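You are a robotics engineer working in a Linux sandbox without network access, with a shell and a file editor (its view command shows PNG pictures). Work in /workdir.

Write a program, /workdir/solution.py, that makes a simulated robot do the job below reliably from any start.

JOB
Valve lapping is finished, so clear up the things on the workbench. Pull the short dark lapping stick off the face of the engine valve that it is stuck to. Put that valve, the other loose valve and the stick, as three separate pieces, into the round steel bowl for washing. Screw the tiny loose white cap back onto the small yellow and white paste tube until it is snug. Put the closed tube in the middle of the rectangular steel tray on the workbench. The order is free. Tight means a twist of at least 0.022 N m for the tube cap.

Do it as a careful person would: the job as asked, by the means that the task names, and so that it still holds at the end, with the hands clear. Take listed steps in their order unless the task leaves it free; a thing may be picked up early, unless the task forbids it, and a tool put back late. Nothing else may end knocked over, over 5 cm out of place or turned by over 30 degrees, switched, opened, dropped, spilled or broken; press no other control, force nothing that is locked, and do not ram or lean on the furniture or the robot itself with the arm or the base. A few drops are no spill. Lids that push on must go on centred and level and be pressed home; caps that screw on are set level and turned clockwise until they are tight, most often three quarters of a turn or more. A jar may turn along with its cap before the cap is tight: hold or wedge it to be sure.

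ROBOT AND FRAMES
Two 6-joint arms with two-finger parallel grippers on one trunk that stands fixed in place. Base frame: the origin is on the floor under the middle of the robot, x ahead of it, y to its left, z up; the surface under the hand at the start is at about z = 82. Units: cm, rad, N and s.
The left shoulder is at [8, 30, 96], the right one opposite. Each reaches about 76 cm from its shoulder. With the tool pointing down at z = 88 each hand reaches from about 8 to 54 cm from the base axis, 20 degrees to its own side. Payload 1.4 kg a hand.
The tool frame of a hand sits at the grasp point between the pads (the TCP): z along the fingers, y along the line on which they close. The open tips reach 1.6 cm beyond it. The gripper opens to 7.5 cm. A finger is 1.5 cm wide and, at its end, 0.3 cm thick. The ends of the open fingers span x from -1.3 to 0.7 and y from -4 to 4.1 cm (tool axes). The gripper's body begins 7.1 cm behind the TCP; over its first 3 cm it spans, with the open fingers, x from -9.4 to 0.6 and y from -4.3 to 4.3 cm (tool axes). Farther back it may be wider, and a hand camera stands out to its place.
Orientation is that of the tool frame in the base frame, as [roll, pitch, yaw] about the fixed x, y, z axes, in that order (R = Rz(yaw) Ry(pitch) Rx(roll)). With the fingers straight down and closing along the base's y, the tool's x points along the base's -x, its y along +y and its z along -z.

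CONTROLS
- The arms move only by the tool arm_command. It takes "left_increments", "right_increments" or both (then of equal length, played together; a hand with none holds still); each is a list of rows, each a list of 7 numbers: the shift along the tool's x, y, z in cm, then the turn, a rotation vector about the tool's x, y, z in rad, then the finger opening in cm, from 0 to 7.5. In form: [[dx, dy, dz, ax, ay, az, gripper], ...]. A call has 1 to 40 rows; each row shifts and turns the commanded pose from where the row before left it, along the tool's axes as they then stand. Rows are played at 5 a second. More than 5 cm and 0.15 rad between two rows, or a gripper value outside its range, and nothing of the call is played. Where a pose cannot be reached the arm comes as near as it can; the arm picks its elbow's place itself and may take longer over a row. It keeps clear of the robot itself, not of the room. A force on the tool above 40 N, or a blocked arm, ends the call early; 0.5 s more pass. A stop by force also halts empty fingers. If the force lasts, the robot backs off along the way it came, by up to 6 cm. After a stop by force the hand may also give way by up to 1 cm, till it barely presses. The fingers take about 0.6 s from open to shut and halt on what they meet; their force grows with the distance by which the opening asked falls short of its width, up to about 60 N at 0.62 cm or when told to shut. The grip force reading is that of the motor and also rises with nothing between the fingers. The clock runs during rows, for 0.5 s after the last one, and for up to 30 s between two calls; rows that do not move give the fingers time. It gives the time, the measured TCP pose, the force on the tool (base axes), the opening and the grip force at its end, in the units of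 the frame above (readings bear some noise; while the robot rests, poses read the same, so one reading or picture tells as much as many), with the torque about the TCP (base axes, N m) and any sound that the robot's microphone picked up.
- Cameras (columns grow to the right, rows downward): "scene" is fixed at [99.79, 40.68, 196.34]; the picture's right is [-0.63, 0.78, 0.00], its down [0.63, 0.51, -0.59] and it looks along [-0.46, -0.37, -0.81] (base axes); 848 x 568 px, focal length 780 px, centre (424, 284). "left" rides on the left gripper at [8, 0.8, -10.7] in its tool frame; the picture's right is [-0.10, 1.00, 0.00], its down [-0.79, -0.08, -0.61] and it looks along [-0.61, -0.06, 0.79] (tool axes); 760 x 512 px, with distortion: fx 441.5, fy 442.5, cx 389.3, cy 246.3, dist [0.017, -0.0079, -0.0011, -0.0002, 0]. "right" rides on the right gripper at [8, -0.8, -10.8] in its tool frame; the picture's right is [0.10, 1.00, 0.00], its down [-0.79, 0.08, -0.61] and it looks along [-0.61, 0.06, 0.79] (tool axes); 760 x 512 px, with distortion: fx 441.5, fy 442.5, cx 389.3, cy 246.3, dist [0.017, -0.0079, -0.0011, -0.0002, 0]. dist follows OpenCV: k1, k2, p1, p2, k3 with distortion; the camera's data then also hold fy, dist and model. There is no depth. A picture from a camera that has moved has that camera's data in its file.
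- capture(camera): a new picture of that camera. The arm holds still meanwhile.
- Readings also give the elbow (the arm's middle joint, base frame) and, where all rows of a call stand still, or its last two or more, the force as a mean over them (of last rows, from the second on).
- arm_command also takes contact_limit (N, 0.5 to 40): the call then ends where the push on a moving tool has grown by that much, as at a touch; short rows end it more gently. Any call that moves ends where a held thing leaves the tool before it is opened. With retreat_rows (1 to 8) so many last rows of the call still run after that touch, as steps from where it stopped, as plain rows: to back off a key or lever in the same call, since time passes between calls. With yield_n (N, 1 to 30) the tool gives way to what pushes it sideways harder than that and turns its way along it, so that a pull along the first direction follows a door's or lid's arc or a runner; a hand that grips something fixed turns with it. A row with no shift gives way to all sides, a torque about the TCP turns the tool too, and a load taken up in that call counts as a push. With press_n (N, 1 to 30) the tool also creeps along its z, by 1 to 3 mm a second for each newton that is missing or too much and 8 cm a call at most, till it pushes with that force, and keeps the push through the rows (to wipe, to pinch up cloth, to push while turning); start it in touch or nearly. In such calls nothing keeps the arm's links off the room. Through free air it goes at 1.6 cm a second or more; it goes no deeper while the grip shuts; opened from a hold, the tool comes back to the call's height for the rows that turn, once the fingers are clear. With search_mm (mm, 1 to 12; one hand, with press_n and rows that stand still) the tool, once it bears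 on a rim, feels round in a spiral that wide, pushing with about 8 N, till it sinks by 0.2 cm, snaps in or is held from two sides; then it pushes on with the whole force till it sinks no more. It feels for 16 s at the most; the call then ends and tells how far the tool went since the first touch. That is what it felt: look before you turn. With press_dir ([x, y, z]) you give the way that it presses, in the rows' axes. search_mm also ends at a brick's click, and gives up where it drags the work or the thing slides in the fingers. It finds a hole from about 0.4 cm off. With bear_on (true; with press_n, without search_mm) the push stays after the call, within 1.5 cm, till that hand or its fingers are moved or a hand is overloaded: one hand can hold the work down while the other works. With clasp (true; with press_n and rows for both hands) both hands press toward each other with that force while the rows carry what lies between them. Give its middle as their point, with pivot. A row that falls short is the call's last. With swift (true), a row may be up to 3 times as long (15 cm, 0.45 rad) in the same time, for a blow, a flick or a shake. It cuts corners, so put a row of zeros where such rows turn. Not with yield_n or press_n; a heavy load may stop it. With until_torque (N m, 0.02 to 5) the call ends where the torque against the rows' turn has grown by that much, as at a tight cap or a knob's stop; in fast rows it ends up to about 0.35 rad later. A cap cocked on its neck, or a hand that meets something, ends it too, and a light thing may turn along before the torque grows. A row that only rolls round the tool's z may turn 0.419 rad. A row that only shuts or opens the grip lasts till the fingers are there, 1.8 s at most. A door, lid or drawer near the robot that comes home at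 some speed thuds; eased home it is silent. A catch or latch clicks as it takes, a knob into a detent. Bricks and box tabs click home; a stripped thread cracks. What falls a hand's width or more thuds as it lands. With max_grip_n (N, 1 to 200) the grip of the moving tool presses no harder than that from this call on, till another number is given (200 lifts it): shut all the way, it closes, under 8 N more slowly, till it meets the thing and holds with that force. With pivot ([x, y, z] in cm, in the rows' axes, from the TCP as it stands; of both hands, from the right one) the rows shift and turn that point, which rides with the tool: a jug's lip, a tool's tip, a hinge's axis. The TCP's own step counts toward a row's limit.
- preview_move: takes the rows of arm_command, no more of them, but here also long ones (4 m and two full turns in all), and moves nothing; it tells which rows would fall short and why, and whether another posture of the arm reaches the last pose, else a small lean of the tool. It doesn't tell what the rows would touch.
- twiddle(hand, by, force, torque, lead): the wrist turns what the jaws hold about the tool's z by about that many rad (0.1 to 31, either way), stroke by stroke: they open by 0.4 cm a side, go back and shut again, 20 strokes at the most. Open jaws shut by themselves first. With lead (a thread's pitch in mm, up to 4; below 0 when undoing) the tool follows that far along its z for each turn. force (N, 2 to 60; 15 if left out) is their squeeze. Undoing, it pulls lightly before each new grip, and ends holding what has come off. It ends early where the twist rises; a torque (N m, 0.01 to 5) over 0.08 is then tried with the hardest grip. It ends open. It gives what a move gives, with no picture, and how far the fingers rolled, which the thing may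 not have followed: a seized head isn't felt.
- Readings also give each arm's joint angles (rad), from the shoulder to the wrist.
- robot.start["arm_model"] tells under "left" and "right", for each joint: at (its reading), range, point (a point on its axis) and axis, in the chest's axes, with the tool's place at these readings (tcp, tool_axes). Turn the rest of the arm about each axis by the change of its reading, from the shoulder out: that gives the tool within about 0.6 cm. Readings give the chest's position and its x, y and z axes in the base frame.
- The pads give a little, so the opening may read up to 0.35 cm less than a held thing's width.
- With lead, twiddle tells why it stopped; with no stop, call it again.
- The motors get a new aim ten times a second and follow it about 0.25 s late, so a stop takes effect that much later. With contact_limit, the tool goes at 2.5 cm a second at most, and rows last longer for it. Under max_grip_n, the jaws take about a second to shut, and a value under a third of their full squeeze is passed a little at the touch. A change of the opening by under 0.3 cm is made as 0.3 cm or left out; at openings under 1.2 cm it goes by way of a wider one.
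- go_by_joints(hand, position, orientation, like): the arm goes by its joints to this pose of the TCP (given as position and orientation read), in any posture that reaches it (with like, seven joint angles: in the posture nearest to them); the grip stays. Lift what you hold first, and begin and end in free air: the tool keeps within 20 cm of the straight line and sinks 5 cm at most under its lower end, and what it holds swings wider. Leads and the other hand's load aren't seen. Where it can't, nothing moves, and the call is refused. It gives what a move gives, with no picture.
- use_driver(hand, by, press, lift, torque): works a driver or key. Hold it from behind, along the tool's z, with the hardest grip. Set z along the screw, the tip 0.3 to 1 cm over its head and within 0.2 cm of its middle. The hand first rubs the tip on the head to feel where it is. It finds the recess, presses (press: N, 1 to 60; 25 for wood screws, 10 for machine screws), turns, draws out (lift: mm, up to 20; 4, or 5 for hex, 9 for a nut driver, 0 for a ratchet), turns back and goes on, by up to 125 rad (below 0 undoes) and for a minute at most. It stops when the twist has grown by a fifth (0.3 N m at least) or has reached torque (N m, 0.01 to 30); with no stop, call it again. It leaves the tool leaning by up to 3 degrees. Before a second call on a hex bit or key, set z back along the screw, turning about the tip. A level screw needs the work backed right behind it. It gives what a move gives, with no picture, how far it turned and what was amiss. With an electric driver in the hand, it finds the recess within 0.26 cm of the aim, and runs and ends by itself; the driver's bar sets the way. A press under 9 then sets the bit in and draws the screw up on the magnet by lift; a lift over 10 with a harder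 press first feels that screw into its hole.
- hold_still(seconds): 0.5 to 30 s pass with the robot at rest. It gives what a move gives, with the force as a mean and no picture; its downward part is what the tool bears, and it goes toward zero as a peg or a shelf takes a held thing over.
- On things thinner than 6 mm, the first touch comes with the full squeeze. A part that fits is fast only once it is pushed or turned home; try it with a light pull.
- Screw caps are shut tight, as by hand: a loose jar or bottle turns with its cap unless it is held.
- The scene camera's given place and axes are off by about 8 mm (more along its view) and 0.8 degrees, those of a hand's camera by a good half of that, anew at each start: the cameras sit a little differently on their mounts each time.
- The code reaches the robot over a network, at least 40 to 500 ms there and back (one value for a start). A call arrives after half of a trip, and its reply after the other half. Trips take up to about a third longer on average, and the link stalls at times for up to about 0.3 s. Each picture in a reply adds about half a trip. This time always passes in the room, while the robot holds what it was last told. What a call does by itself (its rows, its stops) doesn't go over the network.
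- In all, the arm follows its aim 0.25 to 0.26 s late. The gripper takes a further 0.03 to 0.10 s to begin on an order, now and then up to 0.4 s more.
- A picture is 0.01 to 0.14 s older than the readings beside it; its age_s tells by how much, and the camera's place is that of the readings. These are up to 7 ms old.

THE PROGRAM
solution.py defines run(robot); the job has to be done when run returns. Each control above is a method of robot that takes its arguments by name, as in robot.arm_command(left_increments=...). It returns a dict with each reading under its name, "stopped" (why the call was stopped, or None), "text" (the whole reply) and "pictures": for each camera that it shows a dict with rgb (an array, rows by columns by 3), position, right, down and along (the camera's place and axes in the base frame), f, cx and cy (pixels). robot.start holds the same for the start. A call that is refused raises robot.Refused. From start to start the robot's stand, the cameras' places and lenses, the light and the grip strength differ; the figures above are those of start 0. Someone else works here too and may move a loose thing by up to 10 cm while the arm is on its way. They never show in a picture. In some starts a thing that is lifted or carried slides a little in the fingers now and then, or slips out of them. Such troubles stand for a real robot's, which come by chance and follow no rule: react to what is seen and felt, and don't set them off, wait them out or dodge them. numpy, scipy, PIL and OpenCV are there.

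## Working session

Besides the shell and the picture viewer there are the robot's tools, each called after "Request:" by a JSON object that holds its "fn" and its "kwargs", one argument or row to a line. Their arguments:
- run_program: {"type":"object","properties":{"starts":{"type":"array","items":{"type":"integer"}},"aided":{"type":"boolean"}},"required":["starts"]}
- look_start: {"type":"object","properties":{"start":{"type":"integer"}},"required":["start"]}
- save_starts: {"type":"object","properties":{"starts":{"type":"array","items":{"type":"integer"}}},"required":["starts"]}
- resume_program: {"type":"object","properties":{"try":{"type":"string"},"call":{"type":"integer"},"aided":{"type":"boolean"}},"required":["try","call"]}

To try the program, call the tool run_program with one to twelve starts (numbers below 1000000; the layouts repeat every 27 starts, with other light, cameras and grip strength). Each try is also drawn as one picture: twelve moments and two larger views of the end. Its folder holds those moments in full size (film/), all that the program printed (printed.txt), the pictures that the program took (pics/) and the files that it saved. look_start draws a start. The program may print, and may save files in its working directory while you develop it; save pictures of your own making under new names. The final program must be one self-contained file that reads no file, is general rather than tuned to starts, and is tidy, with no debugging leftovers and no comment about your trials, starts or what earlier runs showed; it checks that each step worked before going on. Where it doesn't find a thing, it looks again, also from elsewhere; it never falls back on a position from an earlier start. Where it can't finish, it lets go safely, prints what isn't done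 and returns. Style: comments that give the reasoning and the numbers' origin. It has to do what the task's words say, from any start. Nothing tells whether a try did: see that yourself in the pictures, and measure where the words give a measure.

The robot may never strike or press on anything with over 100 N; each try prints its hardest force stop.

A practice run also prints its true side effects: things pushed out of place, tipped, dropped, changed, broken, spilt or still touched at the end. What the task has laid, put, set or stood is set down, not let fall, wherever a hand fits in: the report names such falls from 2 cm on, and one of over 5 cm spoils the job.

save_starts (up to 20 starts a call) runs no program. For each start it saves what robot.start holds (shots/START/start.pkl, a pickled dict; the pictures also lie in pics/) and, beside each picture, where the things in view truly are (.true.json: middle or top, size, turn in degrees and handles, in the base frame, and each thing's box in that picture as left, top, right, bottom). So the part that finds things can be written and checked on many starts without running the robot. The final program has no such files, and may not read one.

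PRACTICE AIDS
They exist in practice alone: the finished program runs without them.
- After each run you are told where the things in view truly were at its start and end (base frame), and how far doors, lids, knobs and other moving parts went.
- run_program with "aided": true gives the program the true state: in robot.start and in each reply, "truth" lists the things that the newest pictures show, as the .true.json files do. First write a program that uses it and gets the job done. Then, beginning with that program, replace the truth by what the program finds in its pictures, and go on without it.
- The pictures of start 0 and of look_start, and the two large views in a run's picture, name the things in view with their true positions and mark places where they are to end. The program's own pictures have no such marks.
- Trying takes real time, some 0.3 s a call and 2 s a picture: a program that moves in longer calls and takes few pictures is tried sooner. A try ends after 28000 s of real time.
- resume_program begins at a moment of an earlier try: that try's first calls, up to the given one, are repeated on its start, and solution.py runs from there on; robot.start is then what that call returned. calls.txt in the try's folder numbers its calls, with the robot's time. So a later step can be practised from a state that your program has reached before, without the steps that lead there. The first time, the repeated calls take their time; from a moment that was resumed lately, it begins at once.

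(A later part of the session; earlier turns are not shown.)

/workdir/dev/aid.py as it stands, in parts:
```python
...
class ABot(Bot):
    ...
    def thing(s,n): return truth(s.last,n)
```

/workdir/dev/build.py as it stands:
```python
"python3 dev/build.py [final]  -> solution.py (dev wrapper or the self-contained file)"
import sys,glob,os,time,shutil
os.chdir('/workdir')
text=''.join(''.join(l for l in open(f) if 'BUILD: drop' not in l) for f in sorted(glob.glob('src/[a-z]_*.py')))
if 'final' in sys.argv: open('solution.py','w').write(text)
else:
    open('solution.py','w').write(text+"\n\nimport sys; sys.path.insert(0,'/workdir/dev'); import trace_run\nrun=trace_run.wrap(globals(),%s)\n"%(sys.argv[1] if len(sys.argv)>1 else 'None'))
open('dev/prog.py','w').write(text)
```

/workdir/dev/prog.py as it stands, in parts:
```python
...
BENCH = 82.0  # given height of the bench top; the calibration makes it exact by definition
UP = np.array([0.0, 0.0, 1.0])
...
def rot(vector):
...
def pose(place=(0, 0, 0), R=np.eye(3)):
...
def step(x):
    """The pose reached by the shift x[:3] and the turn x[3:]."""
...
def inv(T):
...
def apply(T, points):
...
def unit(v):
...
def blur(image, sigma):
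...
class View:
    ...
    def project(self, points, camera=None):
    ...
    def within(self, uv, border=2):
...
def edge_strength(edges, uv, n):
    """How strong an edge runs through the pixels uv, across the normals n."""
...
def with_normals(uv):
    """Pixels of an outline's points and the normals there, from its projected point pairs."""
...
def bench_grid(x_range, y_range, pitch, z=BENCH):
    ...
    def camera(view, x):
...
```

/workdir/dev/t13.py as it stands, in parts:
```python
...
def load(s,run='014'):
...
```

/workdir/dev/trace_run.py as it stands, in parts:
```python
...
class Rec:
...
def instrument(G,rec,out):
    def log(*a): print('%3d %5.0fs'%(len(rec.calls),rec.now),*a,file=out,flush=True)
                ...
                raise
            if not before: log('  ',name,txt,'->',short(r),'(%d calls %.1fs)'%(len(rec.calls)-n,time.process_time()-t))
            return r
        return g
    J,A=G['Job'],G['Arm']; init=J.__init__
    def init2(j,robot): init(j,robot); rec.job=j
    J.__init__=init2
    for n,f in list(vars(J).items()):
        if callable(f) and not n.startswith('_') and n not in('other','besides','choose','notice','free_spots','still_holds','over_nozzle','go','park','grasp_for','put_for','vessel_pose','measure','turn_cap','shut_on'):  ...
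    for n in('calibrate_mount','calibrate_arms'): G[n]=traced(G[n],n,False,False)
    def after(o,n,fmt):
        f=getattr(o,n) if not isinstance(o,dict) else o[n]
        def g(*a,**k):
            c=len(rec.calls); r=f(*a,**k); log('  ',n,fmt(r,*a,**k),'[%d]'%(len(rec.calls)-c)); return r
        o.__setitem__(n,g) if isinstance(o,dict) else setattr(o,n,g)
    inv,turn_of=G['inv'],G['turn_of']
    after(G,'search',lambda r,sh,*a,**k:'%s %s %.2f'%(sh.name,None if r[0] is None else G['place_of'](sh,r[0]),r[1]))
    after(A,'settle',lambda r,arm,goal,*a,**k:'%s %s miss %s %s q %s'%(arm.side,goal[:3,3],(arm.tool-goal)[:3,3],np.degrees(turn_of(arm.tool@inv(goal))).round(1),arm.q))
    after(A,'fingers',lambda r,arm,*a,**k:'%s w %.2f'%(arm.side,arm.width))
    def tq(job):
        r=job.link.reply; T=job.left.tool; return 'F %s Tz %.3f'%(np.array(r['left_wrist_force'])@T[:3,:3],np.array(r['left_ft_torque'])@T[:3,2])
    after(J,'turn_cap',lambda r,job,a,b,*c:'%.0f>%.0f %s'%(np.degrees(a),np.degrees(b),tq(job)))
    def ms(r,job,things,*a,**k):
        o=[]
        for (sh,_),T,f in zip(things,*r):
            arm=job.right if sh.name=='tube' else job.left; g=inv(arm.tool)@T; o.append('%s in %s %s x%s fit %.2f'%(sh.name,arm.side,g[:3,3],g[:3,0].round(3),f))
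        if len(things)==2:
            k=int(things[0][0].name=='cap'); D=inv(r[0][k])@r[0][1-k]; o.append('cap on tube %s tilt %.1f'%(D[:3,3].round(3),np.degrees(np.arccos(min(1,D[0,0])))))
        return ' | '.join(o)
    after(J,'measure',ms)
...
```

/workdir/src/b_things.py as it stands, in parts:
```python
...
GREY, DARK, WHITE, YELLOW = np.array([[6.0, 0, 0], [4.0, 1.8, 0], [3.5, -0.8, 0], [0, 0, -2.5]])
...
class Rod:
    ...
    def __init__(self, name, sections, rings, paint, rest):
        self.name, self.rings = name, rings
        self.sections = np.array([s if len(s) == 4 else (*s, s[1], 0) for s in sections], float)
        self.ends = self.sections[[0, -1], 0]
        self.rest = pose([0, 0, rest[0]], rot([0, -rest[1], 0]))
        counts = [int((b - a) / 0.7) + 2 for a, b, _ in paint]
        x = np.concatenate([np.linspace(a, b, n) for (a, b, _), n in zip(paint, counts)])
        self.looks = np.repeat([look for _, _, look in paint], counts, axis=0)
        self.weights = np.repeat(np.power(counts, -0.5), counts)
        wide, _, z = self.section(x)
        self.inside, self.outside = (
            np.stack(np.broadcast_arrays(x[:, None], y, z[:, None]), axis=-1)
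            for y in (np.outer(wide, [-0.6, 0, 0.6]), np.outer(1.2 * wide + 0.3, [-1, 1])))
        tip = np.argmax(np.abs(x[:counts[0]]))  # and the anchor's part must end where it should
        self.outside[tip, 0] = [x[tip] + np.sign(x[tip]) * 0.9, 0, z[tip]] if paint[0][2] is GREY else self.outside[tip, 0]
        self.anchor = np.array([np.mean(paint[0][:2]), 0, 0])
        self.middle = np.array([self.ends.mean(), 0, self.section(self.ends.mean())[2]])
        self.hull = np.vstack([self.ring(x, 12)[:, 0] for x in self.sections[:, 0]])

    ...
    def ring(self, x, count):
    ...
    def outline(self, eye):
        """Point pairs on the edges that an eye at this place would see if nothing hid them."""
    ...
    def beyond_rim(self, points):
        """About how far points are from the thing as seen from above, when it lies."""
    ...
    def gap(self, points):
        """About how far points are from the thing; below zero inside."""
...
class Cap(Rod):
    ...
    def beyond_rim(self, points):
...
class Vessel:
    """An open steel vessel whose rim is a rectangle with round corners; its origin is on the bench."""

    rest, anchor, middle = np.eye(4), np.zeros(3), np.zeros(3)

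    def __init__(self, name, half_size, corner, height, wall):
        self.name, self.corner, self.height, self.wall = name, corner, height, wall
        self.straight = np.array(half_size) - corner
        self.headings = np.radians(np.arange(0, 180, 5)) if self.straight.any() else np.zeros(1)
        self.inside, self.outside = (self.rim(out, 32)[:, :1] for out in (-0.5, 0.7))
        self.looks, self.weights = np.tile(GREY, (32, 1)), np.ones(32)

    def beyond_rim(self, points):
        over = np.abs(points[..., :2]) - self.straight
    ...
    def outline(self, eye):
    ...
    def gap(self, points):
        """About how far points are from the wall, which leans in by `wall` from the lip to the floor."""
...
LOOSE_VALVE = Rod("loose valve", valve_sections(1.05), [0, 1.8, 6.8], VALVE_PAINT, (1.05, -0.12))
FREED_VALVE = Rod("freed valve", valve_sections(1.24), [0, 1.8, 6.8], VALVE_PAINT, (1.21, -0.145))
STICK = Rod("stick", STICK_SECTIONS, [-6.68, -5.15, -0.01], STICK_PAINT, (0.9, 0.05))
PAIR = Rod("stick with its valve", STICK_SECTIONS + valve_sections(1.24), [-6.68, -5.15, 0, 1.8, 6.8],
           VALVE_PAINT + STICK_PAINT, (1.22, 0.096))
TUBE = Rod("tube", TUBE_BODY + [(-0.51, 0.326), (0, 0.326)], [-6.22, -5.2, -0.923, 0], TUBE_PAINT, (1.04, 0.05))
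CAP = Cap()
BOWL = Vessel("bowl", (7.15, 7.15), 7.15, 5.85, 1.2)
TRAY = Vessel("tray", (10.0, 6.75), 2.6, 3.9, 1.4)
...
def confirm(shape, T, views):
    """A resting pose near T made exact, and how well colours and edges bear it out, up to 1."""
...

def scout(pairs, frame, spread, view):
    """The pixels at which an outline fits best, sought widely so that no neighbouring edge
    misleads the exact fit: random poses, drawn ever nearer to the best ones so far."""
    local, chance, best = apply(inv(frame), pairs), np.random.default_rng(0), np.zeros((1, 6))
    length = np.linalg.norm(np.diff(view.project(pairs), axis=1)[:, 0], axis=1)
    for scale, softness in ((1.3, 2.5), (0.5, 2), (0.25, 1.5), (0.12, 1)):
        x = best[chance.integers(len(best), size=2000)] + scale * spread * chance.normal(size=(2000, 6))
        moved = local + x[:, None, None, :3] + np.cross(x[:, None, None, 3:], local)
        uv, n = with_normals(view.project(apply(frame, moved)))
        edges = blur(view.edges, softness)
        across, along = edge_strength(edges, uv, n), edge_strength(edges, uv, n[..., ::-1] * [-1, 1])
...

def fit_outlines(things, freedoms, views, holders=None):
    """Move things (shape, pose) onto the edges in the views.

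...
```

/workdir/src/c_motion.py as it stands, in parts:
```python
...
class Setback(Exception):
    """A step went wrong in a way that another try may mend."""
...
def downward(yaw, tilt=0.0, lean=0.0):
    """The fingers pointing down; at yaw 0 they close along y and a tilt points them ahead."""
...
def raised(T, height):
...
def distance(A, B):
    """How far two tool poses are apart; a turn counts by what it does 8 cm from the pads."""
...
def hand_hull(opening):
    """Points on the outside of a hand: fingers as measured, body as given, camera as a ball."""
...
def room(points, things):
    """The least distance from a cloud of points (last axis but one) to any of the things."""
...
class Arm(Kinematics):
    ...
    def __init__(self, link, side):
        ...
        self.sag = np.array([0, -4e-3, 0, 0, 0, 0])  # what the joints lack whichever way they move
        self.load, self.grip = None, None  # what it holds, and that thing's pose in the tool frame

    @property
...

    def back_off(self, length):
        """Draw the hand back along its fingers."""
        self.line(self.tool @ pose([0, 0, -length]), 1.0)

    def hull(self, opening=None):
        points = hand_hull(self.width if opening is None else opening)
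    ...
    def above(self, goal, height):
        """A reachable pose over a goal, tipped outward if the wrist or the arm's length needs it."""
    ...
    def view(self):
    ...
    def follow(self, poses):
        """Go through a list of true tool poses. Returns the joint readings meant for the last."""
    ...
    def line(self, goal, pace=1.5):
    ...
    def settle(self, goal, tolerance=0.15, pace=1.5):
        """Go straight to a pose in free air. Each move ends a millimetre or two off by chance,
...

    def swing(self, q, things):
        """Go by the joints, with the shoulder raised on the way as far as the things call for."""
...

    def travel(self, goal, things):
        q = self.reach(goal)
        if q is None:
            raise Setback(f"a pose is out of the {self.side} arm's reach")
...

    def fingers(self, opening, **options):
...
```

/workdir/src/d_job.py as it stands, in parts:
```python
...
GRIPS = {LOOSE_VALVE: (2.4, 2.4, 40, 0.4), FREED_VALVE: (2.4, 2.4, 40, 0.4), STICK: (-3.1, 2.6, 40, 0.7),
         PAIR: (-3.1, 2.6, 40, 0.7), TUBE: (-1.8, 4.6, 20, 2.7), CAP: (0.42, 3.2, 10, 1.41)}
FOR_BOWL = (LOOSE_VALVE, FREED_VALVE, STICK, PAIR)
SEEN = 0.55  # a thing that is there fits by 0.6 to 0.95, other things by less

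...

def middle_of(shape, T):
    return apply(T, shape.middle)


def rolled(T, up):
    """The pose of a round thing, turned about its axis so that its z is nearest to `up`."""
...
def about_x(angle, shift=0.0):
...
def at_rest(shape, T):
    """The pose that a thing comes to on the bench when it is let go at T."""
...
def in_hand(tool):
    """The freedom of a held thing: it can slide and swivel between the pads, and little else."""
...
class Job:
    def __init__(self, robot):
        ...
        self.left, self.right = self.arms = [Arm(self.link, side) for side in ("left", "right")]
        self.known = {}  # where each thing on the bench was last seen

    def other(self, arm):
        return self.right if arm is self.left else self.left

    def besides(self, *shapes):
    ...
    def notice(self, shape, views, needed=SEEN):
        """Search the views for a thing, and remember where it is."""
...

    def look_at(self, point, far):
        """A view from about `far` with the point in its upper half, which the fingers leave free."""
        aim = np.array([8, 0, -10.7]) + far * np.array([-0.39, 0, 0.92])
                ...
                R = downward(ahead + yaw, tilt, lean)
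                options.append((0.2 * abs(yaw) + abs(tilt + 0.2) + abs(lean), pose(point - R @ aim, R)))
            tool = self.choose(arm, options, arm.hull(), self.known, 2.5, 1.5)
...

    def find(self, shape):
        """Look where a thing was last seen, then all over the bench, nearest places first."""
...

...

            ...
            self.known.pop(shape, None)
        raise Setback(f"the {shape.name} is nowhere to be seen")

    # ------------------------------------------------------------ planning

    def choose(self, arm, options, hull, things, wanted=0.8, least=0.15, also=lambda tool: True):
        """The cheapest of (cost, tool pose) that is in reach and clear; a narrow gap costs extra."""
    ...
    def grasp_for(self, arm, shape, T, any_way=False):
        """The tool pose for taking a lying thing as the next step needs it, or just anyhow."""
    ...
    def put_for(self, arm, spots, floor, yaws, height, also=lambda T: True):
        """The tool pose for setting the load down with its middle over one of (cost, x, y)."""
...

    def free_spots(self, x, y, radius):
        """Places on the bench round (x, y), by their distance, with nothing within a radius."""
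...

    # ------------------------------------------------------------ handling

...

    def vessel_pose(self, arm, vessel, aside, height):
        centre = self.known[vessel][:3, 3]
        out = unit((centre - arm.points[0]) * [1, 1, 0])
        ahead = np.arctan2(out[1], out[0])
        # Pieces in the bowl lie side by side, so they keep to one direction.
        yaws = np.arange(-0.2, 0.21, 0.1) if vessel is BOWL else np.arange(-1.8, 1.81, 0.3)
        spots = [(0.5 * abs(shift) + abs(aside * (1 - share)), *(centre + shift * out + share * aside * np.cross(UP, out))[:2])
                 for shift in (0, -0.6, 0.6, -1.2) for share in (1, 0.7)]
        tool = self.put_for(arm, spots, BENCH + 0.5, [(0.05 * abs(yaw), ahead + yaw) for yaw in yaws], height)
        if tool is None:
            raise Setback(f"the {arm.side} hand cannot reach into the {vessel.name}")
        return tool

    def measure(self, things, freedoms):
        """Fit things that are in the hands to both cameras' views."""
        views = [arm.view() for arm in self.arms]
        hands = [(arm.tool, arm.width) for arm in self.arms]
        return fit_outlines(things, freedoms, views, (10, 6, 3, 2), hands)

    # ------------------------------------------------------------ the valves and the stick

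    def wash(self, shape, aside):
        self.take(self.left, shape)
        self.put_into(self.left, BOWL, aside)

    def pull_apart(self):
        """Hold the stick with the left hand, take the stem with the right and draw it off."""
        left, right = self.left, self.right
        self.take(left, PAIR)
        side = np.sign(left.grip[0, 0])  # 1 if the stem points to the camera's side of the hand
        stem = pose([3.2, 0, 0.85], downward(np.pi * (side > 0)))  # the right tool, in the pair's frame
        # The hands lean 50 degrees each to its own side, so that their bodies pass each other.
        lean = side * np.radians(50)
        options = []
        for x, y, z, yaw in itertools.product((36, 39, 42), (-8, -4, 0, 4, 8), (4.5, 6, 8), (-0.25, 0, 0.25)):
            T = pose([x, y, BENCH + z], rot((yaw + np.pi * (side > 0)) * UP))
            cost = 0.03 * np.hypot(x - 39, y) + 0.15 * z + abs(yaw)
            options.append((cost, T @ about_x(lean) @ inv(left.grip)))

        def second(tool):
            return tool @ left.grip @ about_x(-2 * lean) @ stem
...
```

View /workdir/dev/o.png

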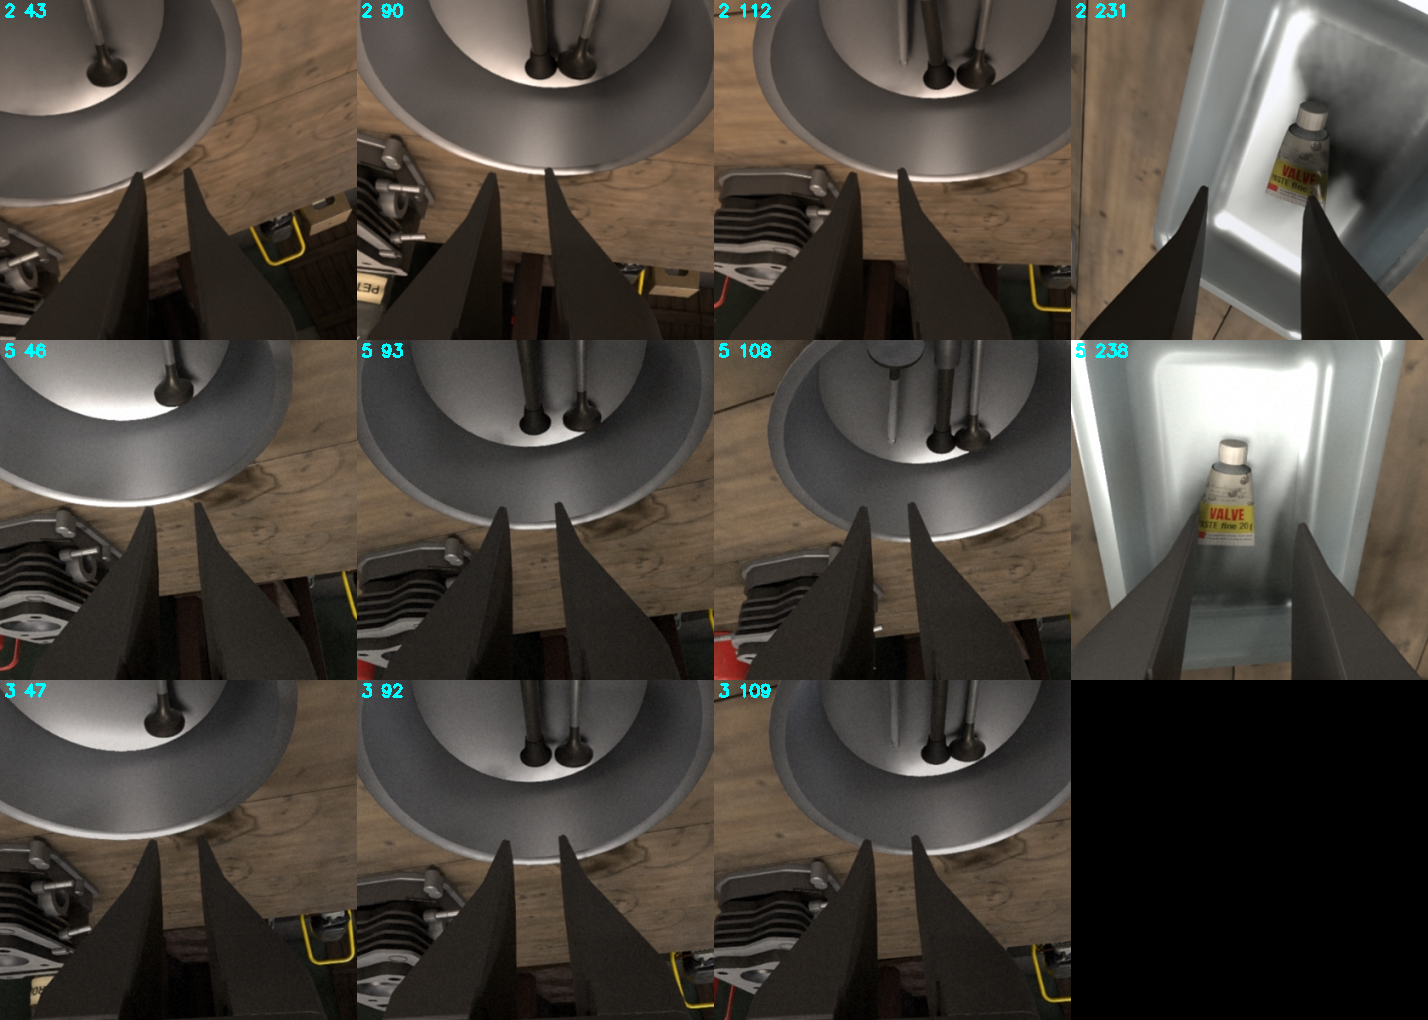

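```bash
cd /workdir; python3 - <<'E'
p='src/b_things.py'; s=open(p).read()
a=s.index("def scout("); b=s.index("def fit_outlines(")
s=s[:a]+'''def edge_score(view, edges, outlines):
    """How well each of many outlines follows clean edges; print, with edges all ways, counts nothing."""
    uv = view.project(outlines)
    length = np.linalg.norm(uv[..., 1, :] - uv[..., 0, :], axis=-1).mean(axis=0)
    uv, n = with_normals(uv)
    across, along = edge_strength(edges, uv, n), edge_strength(edges, uv, n[..., ::-1] * [-1, 1])
    return (across - along) / (across + along + 0.02) * view.within(uv) @ length / length.sum()


def scout(pairs, frame, spread, view):
    """The pixels at which an outline fits best, sought widely so that no neighbouring edge
    misleads the exact fit: random poses, drawn ever nearer to the best ones so far."""
    local, chance, best = apply(inv(frame), pairs), np.random.default_rng(0), np.zeros((1, 6))
    for scale, softness in ((1.3, 2.5), (0.5, 2), (0.25, 1.5), (0.12, 1)):
        x = best[chance.integers(len(best), size=2000)] + scale * spread * chance.normal(size=(2000, 6))
        moved = apply(frame, local + x[:, None, None, :3] + np.cross(x[:, None, None, 3:], local))
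        score = edge_score(view, blur(view.edges, softness), moved) - 0.005 * ((x / spread) ** 2).sum(axis=1)
        best = x[np.argsort(-score)[:40]]
    return view.project(moved[score.argmax(), :, 0])


'''+s[b:]
s+='''

def on_floor(shape, vessel, at, view):
    """The likeliest pose of a thing in a vessel, and the share of its outline that lies on edges.

    Steel does not stand out from steel by its colour, so only edges count. Those of the
    thing are then wiped from the view, so that it is not found twice."""
    grid = bench_grid((-9, 9), (-9, 9), 0.25, vessel.floor).reshape(-1, 3)
    grid = apply(at, grid[vessel.beyond_rim(grid) < -3.4])  # half a piece's length from the rim
    edges, eye, found = blur(view.edges, 2.5), view.camera[:3, 3] - at[:3, 3], []
    for heading in shape.headings:
        T = pose(R=rot(heading * UP)) @ pose(-shape.middle * [1, 0, 0]) @ shape.rest
        pairs = shape.outline(apply(inv(T), eye))[::3]
        pairs = pairs[shape.gap(pairs[:, 0] + 0.1 * unit(apply(inv(T), eye))) > -0.03]
        scores = edge_score(view, edges, apply(T, pairs) + grid[:, None, None])
        found.append((scores.max(), pose(grid[scores.argmax()]) @ T))
    fitted = [fit_outlines([(shape, T)], [(pose(T[:3, 3]), np.array([0.4, 0.4, 0.15, 0.03, 0.03, 0.1]))], [view])
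              for _, T in sorted(found, key=lambda item: -item[0])[:3]]
    (T,), (fit,), _ = max(fitted, key=lambda result: result[1][0])
    for a, b in zip(shape.sections[:, 0], shape.sections[1:, 0]):
        corners = view.project(apply(T, np.r_[shape.ring(a, 12), shape.ring(b, 12)][:, 0]))
        corners = cv2.convexHull(corners.round().astype(np.int32))
        cv2.polylines(cv2.fillPoly(view.edges, [corners], 0), [corners], True, 0, 7)
    return T, fit
'''
s=s.replace('''    rest, anchor, middle = np.eye(4), np.zeros(3), np.zeros(3)
''','''    rest, anchor, middle = np.eye(4), np.zeros(3), np.zeros(3)
    floor = 0.5  # the height at which things came to rest in it
''')
s=s.replace('''        tip = np.argmax(np.abs(x[:counts[0]]))  # and the anchor's part must end where it should
        self.outside[tip, 0] = [x[tip] + np.sign(x[tip]) * 0.9, 0, z[tip]] if paint[0][2] is GREY else self.outside[tip, 0]
''','''        if paint[0][2] is GREY:  # a steel end must also stop where it should
            tip = np.argmax(np.abs(x[:counts[0]]))
            self.outside[tip, 0] = [x[tip] + np.sign(x[tip]) * 0.9, 0, z[tip]]
''')
open(p,'w').write(s)

p='src/c_motion.py'; s=open(p).read()
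s=s.replace('''        self.load, self.grip = None, None  # what it holds, and that thing's pose in the tool frame
''','''        self.offset = np.zeros(3)  # what the other hand's camera has shown of this one's place
        # What it holds, that thing's pose in the tool frame, and the width read when it was taken.
        self.load, self.grip, self.load_width = None, None, 0.0
''')
s=s.replace('''    def back_off(self, length):
        """Draw the hand back along its fingers."""
        self.line(self.tool @ pose([0, 0, -length]), 1.0)

''','''    def holds(self):
        return self.load is not None and self.width > 0.5 * self.load_width

    def check_hold(self):
        if not self.holds():
            raise Setback(f"the {self.load.name} has slipped out of the {self.side} hand")

    def shift_calibration(self, shift):
        self.offset = self.offset + shift
        self.errors = self.errors + np.r_[np.zeros(6), shift, np.zeros(9)]

''')
s=s.replace('''    def travel(self, goal, things):
        q = self.reach(goal)''','''    def travel(self, goal, things):
        self.shift_calibration(-self.offset)  # that held only near the present posture
        q = self.reach(goal)''')
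s=s.replace('''    def swing(self, q, things):''','''    def back_off(self, length):
        self.line(self.tool @ pose([0, 0, -length]), 1.0)

    def swing(self, q, things):''')
s+='''
    def let_go(self, opening):
        self.fingers(opening)
        self.load = None
'''
open(p,'w').write(s)

p='src/d_job.py'; s=open(p).read()
head=s[:s.index("    # ------------------------------------------------------------ handling")]
head=head.replace('''        self.known = {}  # where each thing on the bench was last seen
''','''        self.known = {}  # where each thing on the bench was last seen
        self.stowed = {BOWL: [], TRAY: []}  # what has been seen to lie in each vessel
        self.unchecked = set()  # what has left the fingers over its vessel and not been seen since
        self.capped = False  # whether the cap sits on the tube, tight or not
''')
head=head.replace("FOR_BOWL = (LOOSE_VALVE, FREED_VALVE, STICK, PAIR)\n","FOR_BOWL = (LOOSE_VALVE, FREED_VALVE, STICK, PAIR)\n")
head=head.replace('''def middle_of(''','''class Missing(Setback):
    """A thing has been looked for all over the bench in vain."""


def middle_of(''')
head=head.replace('raise Setback(f"the {shape.name} is nowhere','raise Missing(f"the {shape.name} is nowhere')
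head=head.replace('''    def look_at(self, point, far):
        """A view from about `far` with the point in its upper half, which the fingers leave free."""''','''    def look_at(self, point, far, side=0.0):
        """A view from about `far` with the point in its upper half, which the fingers leave free.
        `side` is the turn of the hand that is preferred."""''')
head=head.replace("options.append((0.2 * abs(yaw) + abs(tilt + 0.2)","options.append((0.2 * abs(yaw - side) + abs(tilt + 0.2)")
head=head.replace('''    # ------------------------------------------------------------ planning''','''    def seen_in(self, vessel, shape):
        """The pose of a thing in a vessel, if it is seen there beside those put in before."""
        for side in (0, 1.5, -1.5):
            views = self.look_at(self.known[vessel][:3, 3], 28, side)
            if not self.notice(vessel, views):
                self.find(vessel)
                continue
            # The two valves pass for each other; the stick goes first since it is the plainest.
            pieces = sorted(self.stowed[vessel] + [shape], key=lambda piece: piece is not STICK)
            found = {piece: on_floor(piece, vessel, self.known[vessel], views[0]) for piece in pieces}
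            if all(fit > 0.0 for _, fit in found.values()):
                return found[shape][0]
        return None

    def measure(self, things):
        """Fit things (shape, pose, freedom, holder) to both hand cameras' views, and bring the right
        arm's calibration into line with the left one's. Returns the poses and how well they fit."""
        views = [arm.view() for arm in self.arms]
        poses, fits, shift = fit_outlines([thing[:2] for thing in things], [thing[2] for thing in things], views,
                                          [self.arms.index(thing[3]) for thing in things])
        if min(fits) > 0.45:
            self.right.shift_calibration(shift)
        return poses, fits

    def measure_loads(self):
        """See how the things sit in the fingers now; they may have slid."""
        arms = [arm for arm in self.arms if arm.load is not None]
        for arm in arms:
            arm.check_hold()
        poses, fits = self.measure([(arm.load, arm.tool @ arm.grip, in_hand(arm.tool), arm) for arm in arms])
        for arm, fit in zip(arms, fits):
            if fit <= 0.45:
                raise Setback(f"the {arm.load.name} is not seen clearly in the {arm.side} hand")
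        for arm, T in zip(arms, poses):
            arm.grip = inv(arm.tool) @ T

    # ------------------------------------------------------------ planning''')
tail='''    def vessel_pose(self, arm, vessel, aside, height):
        """The tool pose for setting the load down in a vessel, `aside` from its middle."""
        centre = self.known[vessel][:3, 3]
        out = unit((centre - arm.points[0]) * [1, 1, 0])
        ahead = np.arctan2(out[1], out[0])
        # Pieces in the bowl lie side by side, so they keep to one direction.
        yaws = np.arange(-0.2, 0.21, 0.1) if vessel is BOWL else np.arange(-1.8, 1.81, 0.3)
        spots = [(0.5 * abs(shift) + abs(aside - across), *(centre + shift * out + across * np.cross(UP, out))[:2])
                 for shift in (0, -0.6, 0.6, -1.2) for across in {aside, 0.7 * aside}]
        tool = self.put_for(arm, spots, BENCH + vessel.floor, [(0.05 * abs(yaw), ahead + yaw) for yaw in yaws], height)
        if tool is None:
            raise Setback(f"the {arm.side} hand cannot reach into the {vessel.name}")
        return tool

    # ------------------------------------------------------------ handling

    def park(self, arm):
        """Out of the other arm's way; a load waits low over the bench, where a slip does no harm."""
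        if arm.load is None:
            if np.abs(arm.q - arm.PARKED).max() > 0.15:
                arm.swing(arm.PARKED, self.known)
        elif arm.mirror * arm.tool[1, 3] < 17:
            yaws = [(0.1 * abs(yaw), yaw) for yaw in np.arange(-1.2, 1.3, 0.4)]
            tool = self.put_for(arm, self.free_spots(38, arm.mirror * 30, 6), BENCH, yaws, 2)
            if tool is None:
                raise Setback(f"the {arm.side} hand finds no place to wait")
            arm.travel(arm.above(tool, 2), self.known)

    def go(self, arm, tool):
        self.park(self.other(arm))
        arm.travel(tool, self.known)

    def shut_on(self, arm, shape, T):
        _, opening, force, width = GRIPS[shape]
        arm.fingers(0, max_grip_n=force)
        if not abs(arm.width - width) < 0.2 + 0.15 * width:
            arm.fingers(opening)
            raise Setback(f"the {arm.side} hand missed the {shape.name}")
        grip = inv(arm.tool) @ T
        grip[1, 3] = 0  # the pads draw it to their middle
        arm.load, arm.load_width = shape, arm.width
        arm.grip = rolled(grip, [1, 0, 0] if shape is CAP else [0, 0, -1])
        self.known.pop(shape, None)

    def take(self, arm, shape, any_way=False):
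        """Pick a thing up. It is looked at from just above and again between the fingers,
        since it may have been moved while the hand was on its way."""
        if arm.load is shape:
            return
        if self.other(arm).load is shape:
            self.lay_ready(self.other(arm), arm)
        self.free_hand(arm)
        sure = shape in self.known
        for _ in range(6):
            if not sure:
                self.find(shape)
            grasp = self.grasp_for(arm, shape, self.known[shape], any_way)
            if grasp is None:
                if any_way:
                    break
                self.bring_within_reach(arm, shape)
                continue
            arm.opening = GRIPS[shape][1]
            self.go(arm, arm.above(grasp, 4.5))
            before = self.known[shape]
            sure = self.notice(shape, [arm.view()])
            grasp = self.grasp_for(arm, shape, self.known[shape], any_way) if sure else None
            if grasp is None or distance(before, self.known[shape]) > 2:
                continue
            arm.settle(raised(grasp, 1.2), 0.25)
            arm.line(grasp, 0.5)
            T, fit = confirm(shape, self.known[shape], [arm.view()])
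            if fit < 0.4:
                arm.line(raised(arm.tool, 4))
                sure = False
                continue
            self.shut_on(arm, shape, T)
            arm.line(raised(arm.tool, 2.5), 0.8)
            arm.check_hold()
            return
        raise Setback(f"the {arm.side} hand gets no hold of the {shape.name}")

    def set_down(self, arm, tool, height):
        """From above, lower the load to a tool pose, let go and come back up."""
        arm.settle(raised(tool, 1.0), 0.3)
        arm.line(tool, 0.4)
        arm.check_hold()
        arm.fingers(arm.width + 1.2)
        self.note_release(arm)
        arm.follow([raised(tool, 0.7), raised(tool, 1.5)])
        arm.line(arm.above(tool, height))

    def note_release(self, arm):
        """Note where the load will have come to lie, now that it has left the fingers."""
        shape, T = arm.load, arm.tool @ arm.grip
        vessel = TRAY if shape is TUBE else BOWL
        if vessel in self.known and vessel.beyond_rim(apply(inv(self.known[vessel]), middle_of(shape, T))) < 1:
            self.unchecked.add(shape)
        else:
            self.known[shape] = at_rest(shape, T)
        arm.load = None

    def lay_on_bench(self, arm, y, also=lambda T: True):
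        shape = arm.load
        yaws = [(0.05 * abs(yaw), yaw) for yaw in np.arange(-3, 3.1, 0.3)]
        tool = self.put_for(arm, self.free_spots(39, y, 6.5), BENCH, yaws, 4.5, lambda T: also(at_rest(shape, T)))
        if tool is None:
            raise Setback(f"there is no place for the {shape.name} on the bench")
        self.go(arm, arm.above(tool, 3))
        self.set_down(arm, tool, 4.5)

    def free_hand(self, arm):
        if arm.load is not None:
            self.lay_on_bench(arm, 10 * arm.mirror)

    def lay_ready(self, carrier, taker):
        """Lay the carrier's load where the taker gets the hold on it that it needs."""
        shape = carrier.load
        self.lay_on_bench(carrier, 3 * taker.mirror, lambda T: self.grasp_for(taker, shape, T) is not None)

    def bring_within_reach(self, taker, shape):
        for carrier in (taker, self.other(taker)):
            if self.grasp_for(carrier, shape, self.known[shape], True) is not None:
                self.take(carrier, shape, True)
                self.lay_ready(carrier, taker)
                return
        self.find(shape)

    def put_into(self, arm, vessel, aside):
        """Set the load down in a vessel, after a look from above at where that now is."""
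        height, sure = vessel.height + 2.5, vessel in self.known
        for _ in range(4):
            if not sure:
                self.find(vessel)
            before = self.known[vessel]
            self.go(arm, arm.above(self.vessel_pose(arm, vessel, aside, height), height))
            arm.check_hold()
            sure = self.notice(vessel, [arm.view()])
            if sure and np.linalg.norm((before - self.known[vessel])[:2, 3]) < 1.5:
                self.set_down(arm, self.vessel_pose(arm, vessel, aside, height), height)
                return
        raise Setback(f"the {vessel.name} is not where it was seen")

    def stow(self, arm, shape, vessel, aside=0.0):
        """Put a thing into a vessel and see that it lies there."""
        if shape not in self.unchecked:
            self.take(arm, shape, any_way=shape is TUBE)
            self.put_into(arm, vessel, aside)
        T = self.seen_in(vessel, shape)
        self.unchecked.discard(shape)
        if T is None:
            raise Setback(f"the {shape.name} is not seen in the {vessel.name}")
        off = np.linalg.norm((middle_of(shape, T) - self.known[vessel][:3, 3])[:2])
        if vessel is TRAY and off > 1.5:
            self.known[shape] = at_rest(shape, T)
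            raise Setback(f"the {shape.name} lies {off:.1f} cm from the middle of the {vessel.name}")
        self.stowed[vessel].append(shape)

    # ------------------------------------------------------------ the stick and its valve

    def separate(self):
        """Pull the stick off its valve, unless a fall has parted them."""
        try:
            self.take(self.left, PAIR)
        except Missing:
            self.find(STICK)
            self.find(FREED_VALVE)
            return
        second_hand = self.present_valve()
        try:
            self.pull_off(second_hand)
        except Setback:
            if self.right.holds() and not self.left.holds():
                self.right.load, self.left.load = PAIR, None
            else:
                self.right.let_go(3.0)
            raise
        finally:
            self.right.back_off(4)

    def present_valve(self):
        """Hold the stick level, low over the bench. Returns the right tool's place in the pair's frame."""
        left, right = self.left, self.right
        side = np.sign(left.grip[0, 0])  # 1 if the stem points to the camera's side of the hand
        # The hands lean 50 degrees each to its own side, so that their bodies pass each other.
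        lean = side * np.radians(50)
        second_hand = about_x(-2 * lean) @ pose([3.2, 0, 0.85], downward(np.pi * (side > 0)))
        options = []
        for x, y, z, yaw in itertools.product((36, 39, 42), (-8, -4, 0, 4, 8), (4.5, 6, 8), (-0.25, 0, 0.25)):
            T = pose([x, y, BENCH + z], rot((yaw + np.pi * (side > 0)) * UP))
            options.append((0.03 * np.hypot(x - 39, y) + 0.15 * z + abs(yaw), T @ about_x(lean) @ inv(left.grip)))

        def right_fits(tool):
            second = tool @ left.grip @ second_hand
            return right.reach(second) is not None and room(apply(second, hand_hull(3.0)), self.known) > 1.2

        tool = self.choose(left, options, left.hull(), self.known, 2, 1.2, right_fits)
        if tool is None:
            raise Setback("there is no room for both hands")
        self.go(left, tool)
        left.settle(tool, 0.3)
        left.check_hold()
        right.opening = 3.0
        right.travel(left.tool @ left.grip @ second_hand @ pose([0, 0, -6]), self.known)
        return second_hand

    def pull_off(self, second_hand):
        """Take the stem with the right hand and draw it straight away from the stick."""
        left, right = self.left, self.right
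        for back in (2.5, 0):
            right.settle(left.tool @ left.grip @ second_hand @ pose([0, 0, -back]), 0.2)
            self.measure_loads()
        right.settle(left.tool @ left.grip @ second_hand, 0.12)
        self.shut_on(right, FREED_VALVE, left.tool @ left.grip)
        along, first = (left.tool @ left.grip)[:3, 0], right.tool
        start = (right.tool - left.tool)[:3, 3] @ along
        for reach in (3.5, 6.5, 9.5):  # the two arms in series pull with about 2.5 N for each cm
            right.follow([pose(way * along) @ first for way in np.arange(reach - 3, reach + 0.1, 0.5)])
            if (right.tool - left.tool)[:3, 3] @ along - start > 2.5:
                break
        else:
            right.line(first)
            raise Setback("the stick does not come off")
        # Had either only slid in the fingers, it would not be seen where it was taken.
        left.load = STICK
        try:
            self.measure_loads()
        except Setback:
            print("unclear")

    # ------------------------------------------------------------ the tube and its cap

    # The tube is held nozzle up, leaning 20 degrees toward the left arm.
    TUBE_HOLD = pose([34, 3, 95.5], rot([0, 0, np.radians(30)]) @ rot([np.radians(-20), 0, 0])
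                     @ np.array([[0, -1, 0], [0, 0, -1], [1, 0, 0.0]]))
    # Turns of the left hand about the nozzle: a stroke's start and end, which keep it clear
    # of the right hand, and where both cameras see cap and nozzle.
    FIRST, LOOK, LAST = np.radians([-125, -175, -260])
    CAP_GRIP = pose([0, 0, 1.78], np.array([[0, 0, 1], [0, 1, 0], [-1, 0, 0.0]]))

    def over_nozzle(self, turn, height):
        """The left tool's pose with the cap's mouth at a height over the nozzle's tip."""
        grip = self.left.grip if self.left.load is CAP else self.CAP_GRIP
        return self.right.tool @ self.right.grip @ about_x(turn, height) @ inv(grip)

    def move_cap(self, start, end):
        """Move the left hand along and about the nozzle, between two (turn, height)."""
        count = int(max(abs(end[0] - start[0]) / 0.12, abs(end[1] - start[1]) / 0.4)) + 2
        self.left.follow([self.over_nozzle(*way) for way in np.linspace(start, end, count)])

    def close_tube(self):
        left, right = self.left, self.right
        if not self.capped:
            self.take(left, CAP)
        self.take(right, TUBE)
        self.go(right, self.TUBE_HOLD @ inv(right.grip))
        right.settle(self.TUBE_HOLD @ inv(right.grip), 0.4)
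        right.check_hold()
        if self.capped:
            left.opening = 2.8
        left.travel(self.over_nozzle(self.LOOK, 4), self.known)
        try:
            if not self.capped:
                self.start_cap()
            self.tighten_cap()
        finally:
            if self.capped:
                left.let_go(2.8)
            left.back_off(4)

    def start_cap(self):
        """Set the cap level on the nozzle and turn it until the thread holds it."""
        left, right = self.left, self.right
        for height in (1.3, 0.6):
            left.settle(self.over_nozzle(self.LOOK, height), 0.2)
            self.measure_loads()
        self.move_cap((self.LOOK, 0.6), (self.FIRST, 0.6))
        left.settle(self.over_nozzle(self.FIRST, 0.3), 0.12)
        # The cap seats 0.2 cm down; a command 0.9 cm past that presses it with about 3 N.
        self.move_cap((self.FIRST, 0.3), (self.FIRST, -1.1))
        self.move_cap((self.FIRST, -0.9), (self.LAST, -0.9))
        self.move_cap((self.LAST, -0.9), (self.LAST, 0.9))
        left.check_hold()
        if (inv(right.tool @ right.grip) @ left.tool @ left.grip)[0, 3] > 0.3:
            raise Setback("the cap has not caught the thread")
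        self.capped = True
        left.line(self.over_nozzle(self.LAST, -0.27))
        left.let_go(2.8)
        self.move_cap((self.LAST, -0.27), (self.LAST, 1.2))
        self.move_cap((self.LAST, 1.2), (self.LOOK, 1.2))

    def cap_depth(self):
        """How far the cap's mouth is below the nozzle's tip."""
        right = self.right
        right.check_hold()
        tube = right.tool @ right.grip
        on_nozzle = tube, np.array([0.2, 0.15, 0.15, 0.001, 0.03, 0.03])
        (tube, cap), fits = self.measure([(TUBE, tube, in_hand(right.tool), right),
                                          (CAP, tube @ about_x(0, -0.38), on_nozzle, right)])
        if min(fits) <= 0.45:
            raise Setback("the cap is not seen clearly on the tube")
        right.grip = inv(right.tool) @ tube
        return -(inv(tube) @ cap)[0, 3]

    def tighten_cap(self):
        """Turn the cap in strokes until it is down and the pads slip on it.

        Squeezing with 10 N they slip at about 0.1 N m: well over the 0.022 N m asked for,
        and too little to strip the thread."""
        left, right = self.left, self.right
        left.settle(self.over_nozzle(self.LOOK, 1.2), 0.3)
        depth = self.cap_depth()
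        for _ in range(8):
            self.move_cap((self.LOOK, 1.2), (self.FIRST, 1.2))
            left.settle(self.over_nozzle(self.FIRST, -depth), 0.14)
            self.shut_on(left, CAP, right.tool @ right.grip @ about_x(self.FIRST, -depth))
            left.grip = self.CAP_GRIP
            self.move_cap((self.FIRST, -depth - 0.1), (self.LAST, -depth - 0.3))
            left.let_go(2.8)
            self.move_cap((self.LAST, -depth), (self.LAST, 1.2))
            self.move_cap((self.LAST, 1.2), (self.LOOK, 1.2))
            before, depth = depth, self.cap_depth()
            if depth > 0.42 and depth - before < 0.03:  # a free stroke takes it 0.075 cm down
                return
        raise Setback("the cap does not get tight")

    # ------------------------------------------------------------ setbacks

    def recover(self, afresh):
        """Note what has left the fingers and lift the hands clear; `afresh` also empties them."""
        for arm in self.arms:
            if arm.load is not None and not arm.holds():
                self.note_release(arm)
        for arm in self.arms:
            points = apply(arm.tool, arm.hull())
            in_vessel = any(vessel.beyond_rim(apply(inv(T), arm.tool[:3, 3])) < 0
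                            for vessel, T in self.known.items() if vessel in self.stowed)
            lift = BENCH + (7.5 if in_vessel else 2.5) - points[:, 2].min()
            if lift > 0.5:
                over = arm.above(arm.tool, lift)
                arm.line(raised(arm.tool, lift) if over is None else over)
        if afresh:
            for arm in self.arms:
                self.free_hand(arm)

    def attempt(self, step, *arguments):
        """Try a step until it works. Every other new try starts from the things on the bench."""
        for count in range(5):
            try:
                if count:
                    self.recover(afresh=count % 2 == 0)
                step(*arguments)
                return True
            except Setback as setback:
                print(f"Setback: {setback}.")
        return False

    def finish(self):
        self.recover(afresh=True)
        for arm in self.arms:
            self.park(arm)


def run(robot):
    job = Job(robot)
    left, right = job.arms
    if not job.attempt(job.survey):
        print("Not done: anything; the cameras could not be calibrated.")
        return
    done = {"the loose valve into the bowl": job.attempt(job.stow, left, LOOSE_VALVE, BOWL, 2.2)}
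    apart = done["the stick off its valve"] = job.attempt(job.separate)
    if right.load is FREED_VALVE:  # only the left hand reaches the bowl
        job.attempt(lambda: right.load and job.lay_ready(right, left))
    done["the stick into the bowl"] = apart and job.attempt(job.stow, left, STICK, BOWL, 0.0)
    done["the freed valve into the bowl"] = apart and job.attempt(job.stow, left, FREED_VALVE, BOWL, -2.2)
    closed = done["the cap tight on the tube"] = job.attempt(job.close_tube)
    done["the closed tube into the tray"] = closed and job.attempt(job.stow, right, TUBE, TRAY)
    done["the hands clear"] = job.attempt(job.finish)
    left_over = [step for step, worked in done.items() if not worked]
    print("Not done: " + "; ".join(left_over) + "." if left_over else "The job is done.")
'''
open(p,'w').write(head+tail)

p='dev/trace_run.py'; s=open(p).read()
s=s.replace("'turn_cap','shut_on')","'move_cap','shut_on','attempt','note_release','free_hand','measure_loads','cap_depth')")
s=s.replace("after(J,'turn_cap',lambda r,job,a,b,*c:'%.0f>%.0f %s'%(np.degrees(a),np.degrees(b),tq(job)))",
 "after(J,'move_cap',lambda r,job,a,b:'%.0f>%.0f h %.2f at %s %s'%(np.degrees(a[0]),np.degrees(b[0]),b[1],(inv(job.right.tool@job.right.grip)@job.left.tool@(job.left.grip if job.left.load else job.CAP_GRIP))[:3,3],tq(job)))\n    after(G,'on_floor',lambda r,sh,ve,at,v:'%s %s %.2f'%(sh.name,np.r_[G['middle_of'](sh,r[0])-at[:3,3],G['heading_of'](r[0])],r[1]))\n    after(G,'confirm2',None) if 0 else 0")
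s=s.replace("for (sh,_),T,f in zip(things,*r):\n            arm=job.right if sh.name=='tube' else job.left;","for (sh,_,_,arm),T,f in zip(things,*r):\n           ")
s=s.replace("        return ' | '.join(o)","        return ' | '.join(o)+' e %s'%job.right.offset")
s=s.replace("    after(A,'fingers',","    so=J.shut_on\n    def so2(job,arm,sh,T): so(job,arm,sh,T); log('   holds',sh.name,arm.grip[:3,3],arm.grip[:3,0],'tip z %.2f'%G['apply'](arm.tool,G['hand_hull'](arm.width))[:,2].min())\n    J.shut_on=so2\n    after(A,'fingers',")
open(p,'w').write(s)
E
python3 dev/build.py; python3 -c "
import sys; sys.path.insert(0,'dev'); import prog"; sed -n '/def ms/,/after(J,.measure/p' dev/trace_run.py
```

```text
    def ms(r,job,things,*a,**k):
        o=[]
        for (sh,_,_,arm),T,f in zip(things,*r):
            g=inv(arm.tool)@T; o.append('%s in %s %s x%s fit %.2f'%(sh.name,arm.side,g[:3,3],g[:3,0].round(3),f))
        if len(things)==2:
            k=int(things[0][0].name=='cap'); D=inv(r[0][k])@r[0][1-k]; o.append('cap on tube %s tilt %.1f'%(D[:3,3].round(3),np.degrees(np.arccos(min(1,D[0,0])))))
        return ' | '.join(o)+' e %s'%job.right.offset
    after(J,'measure',ms)
```

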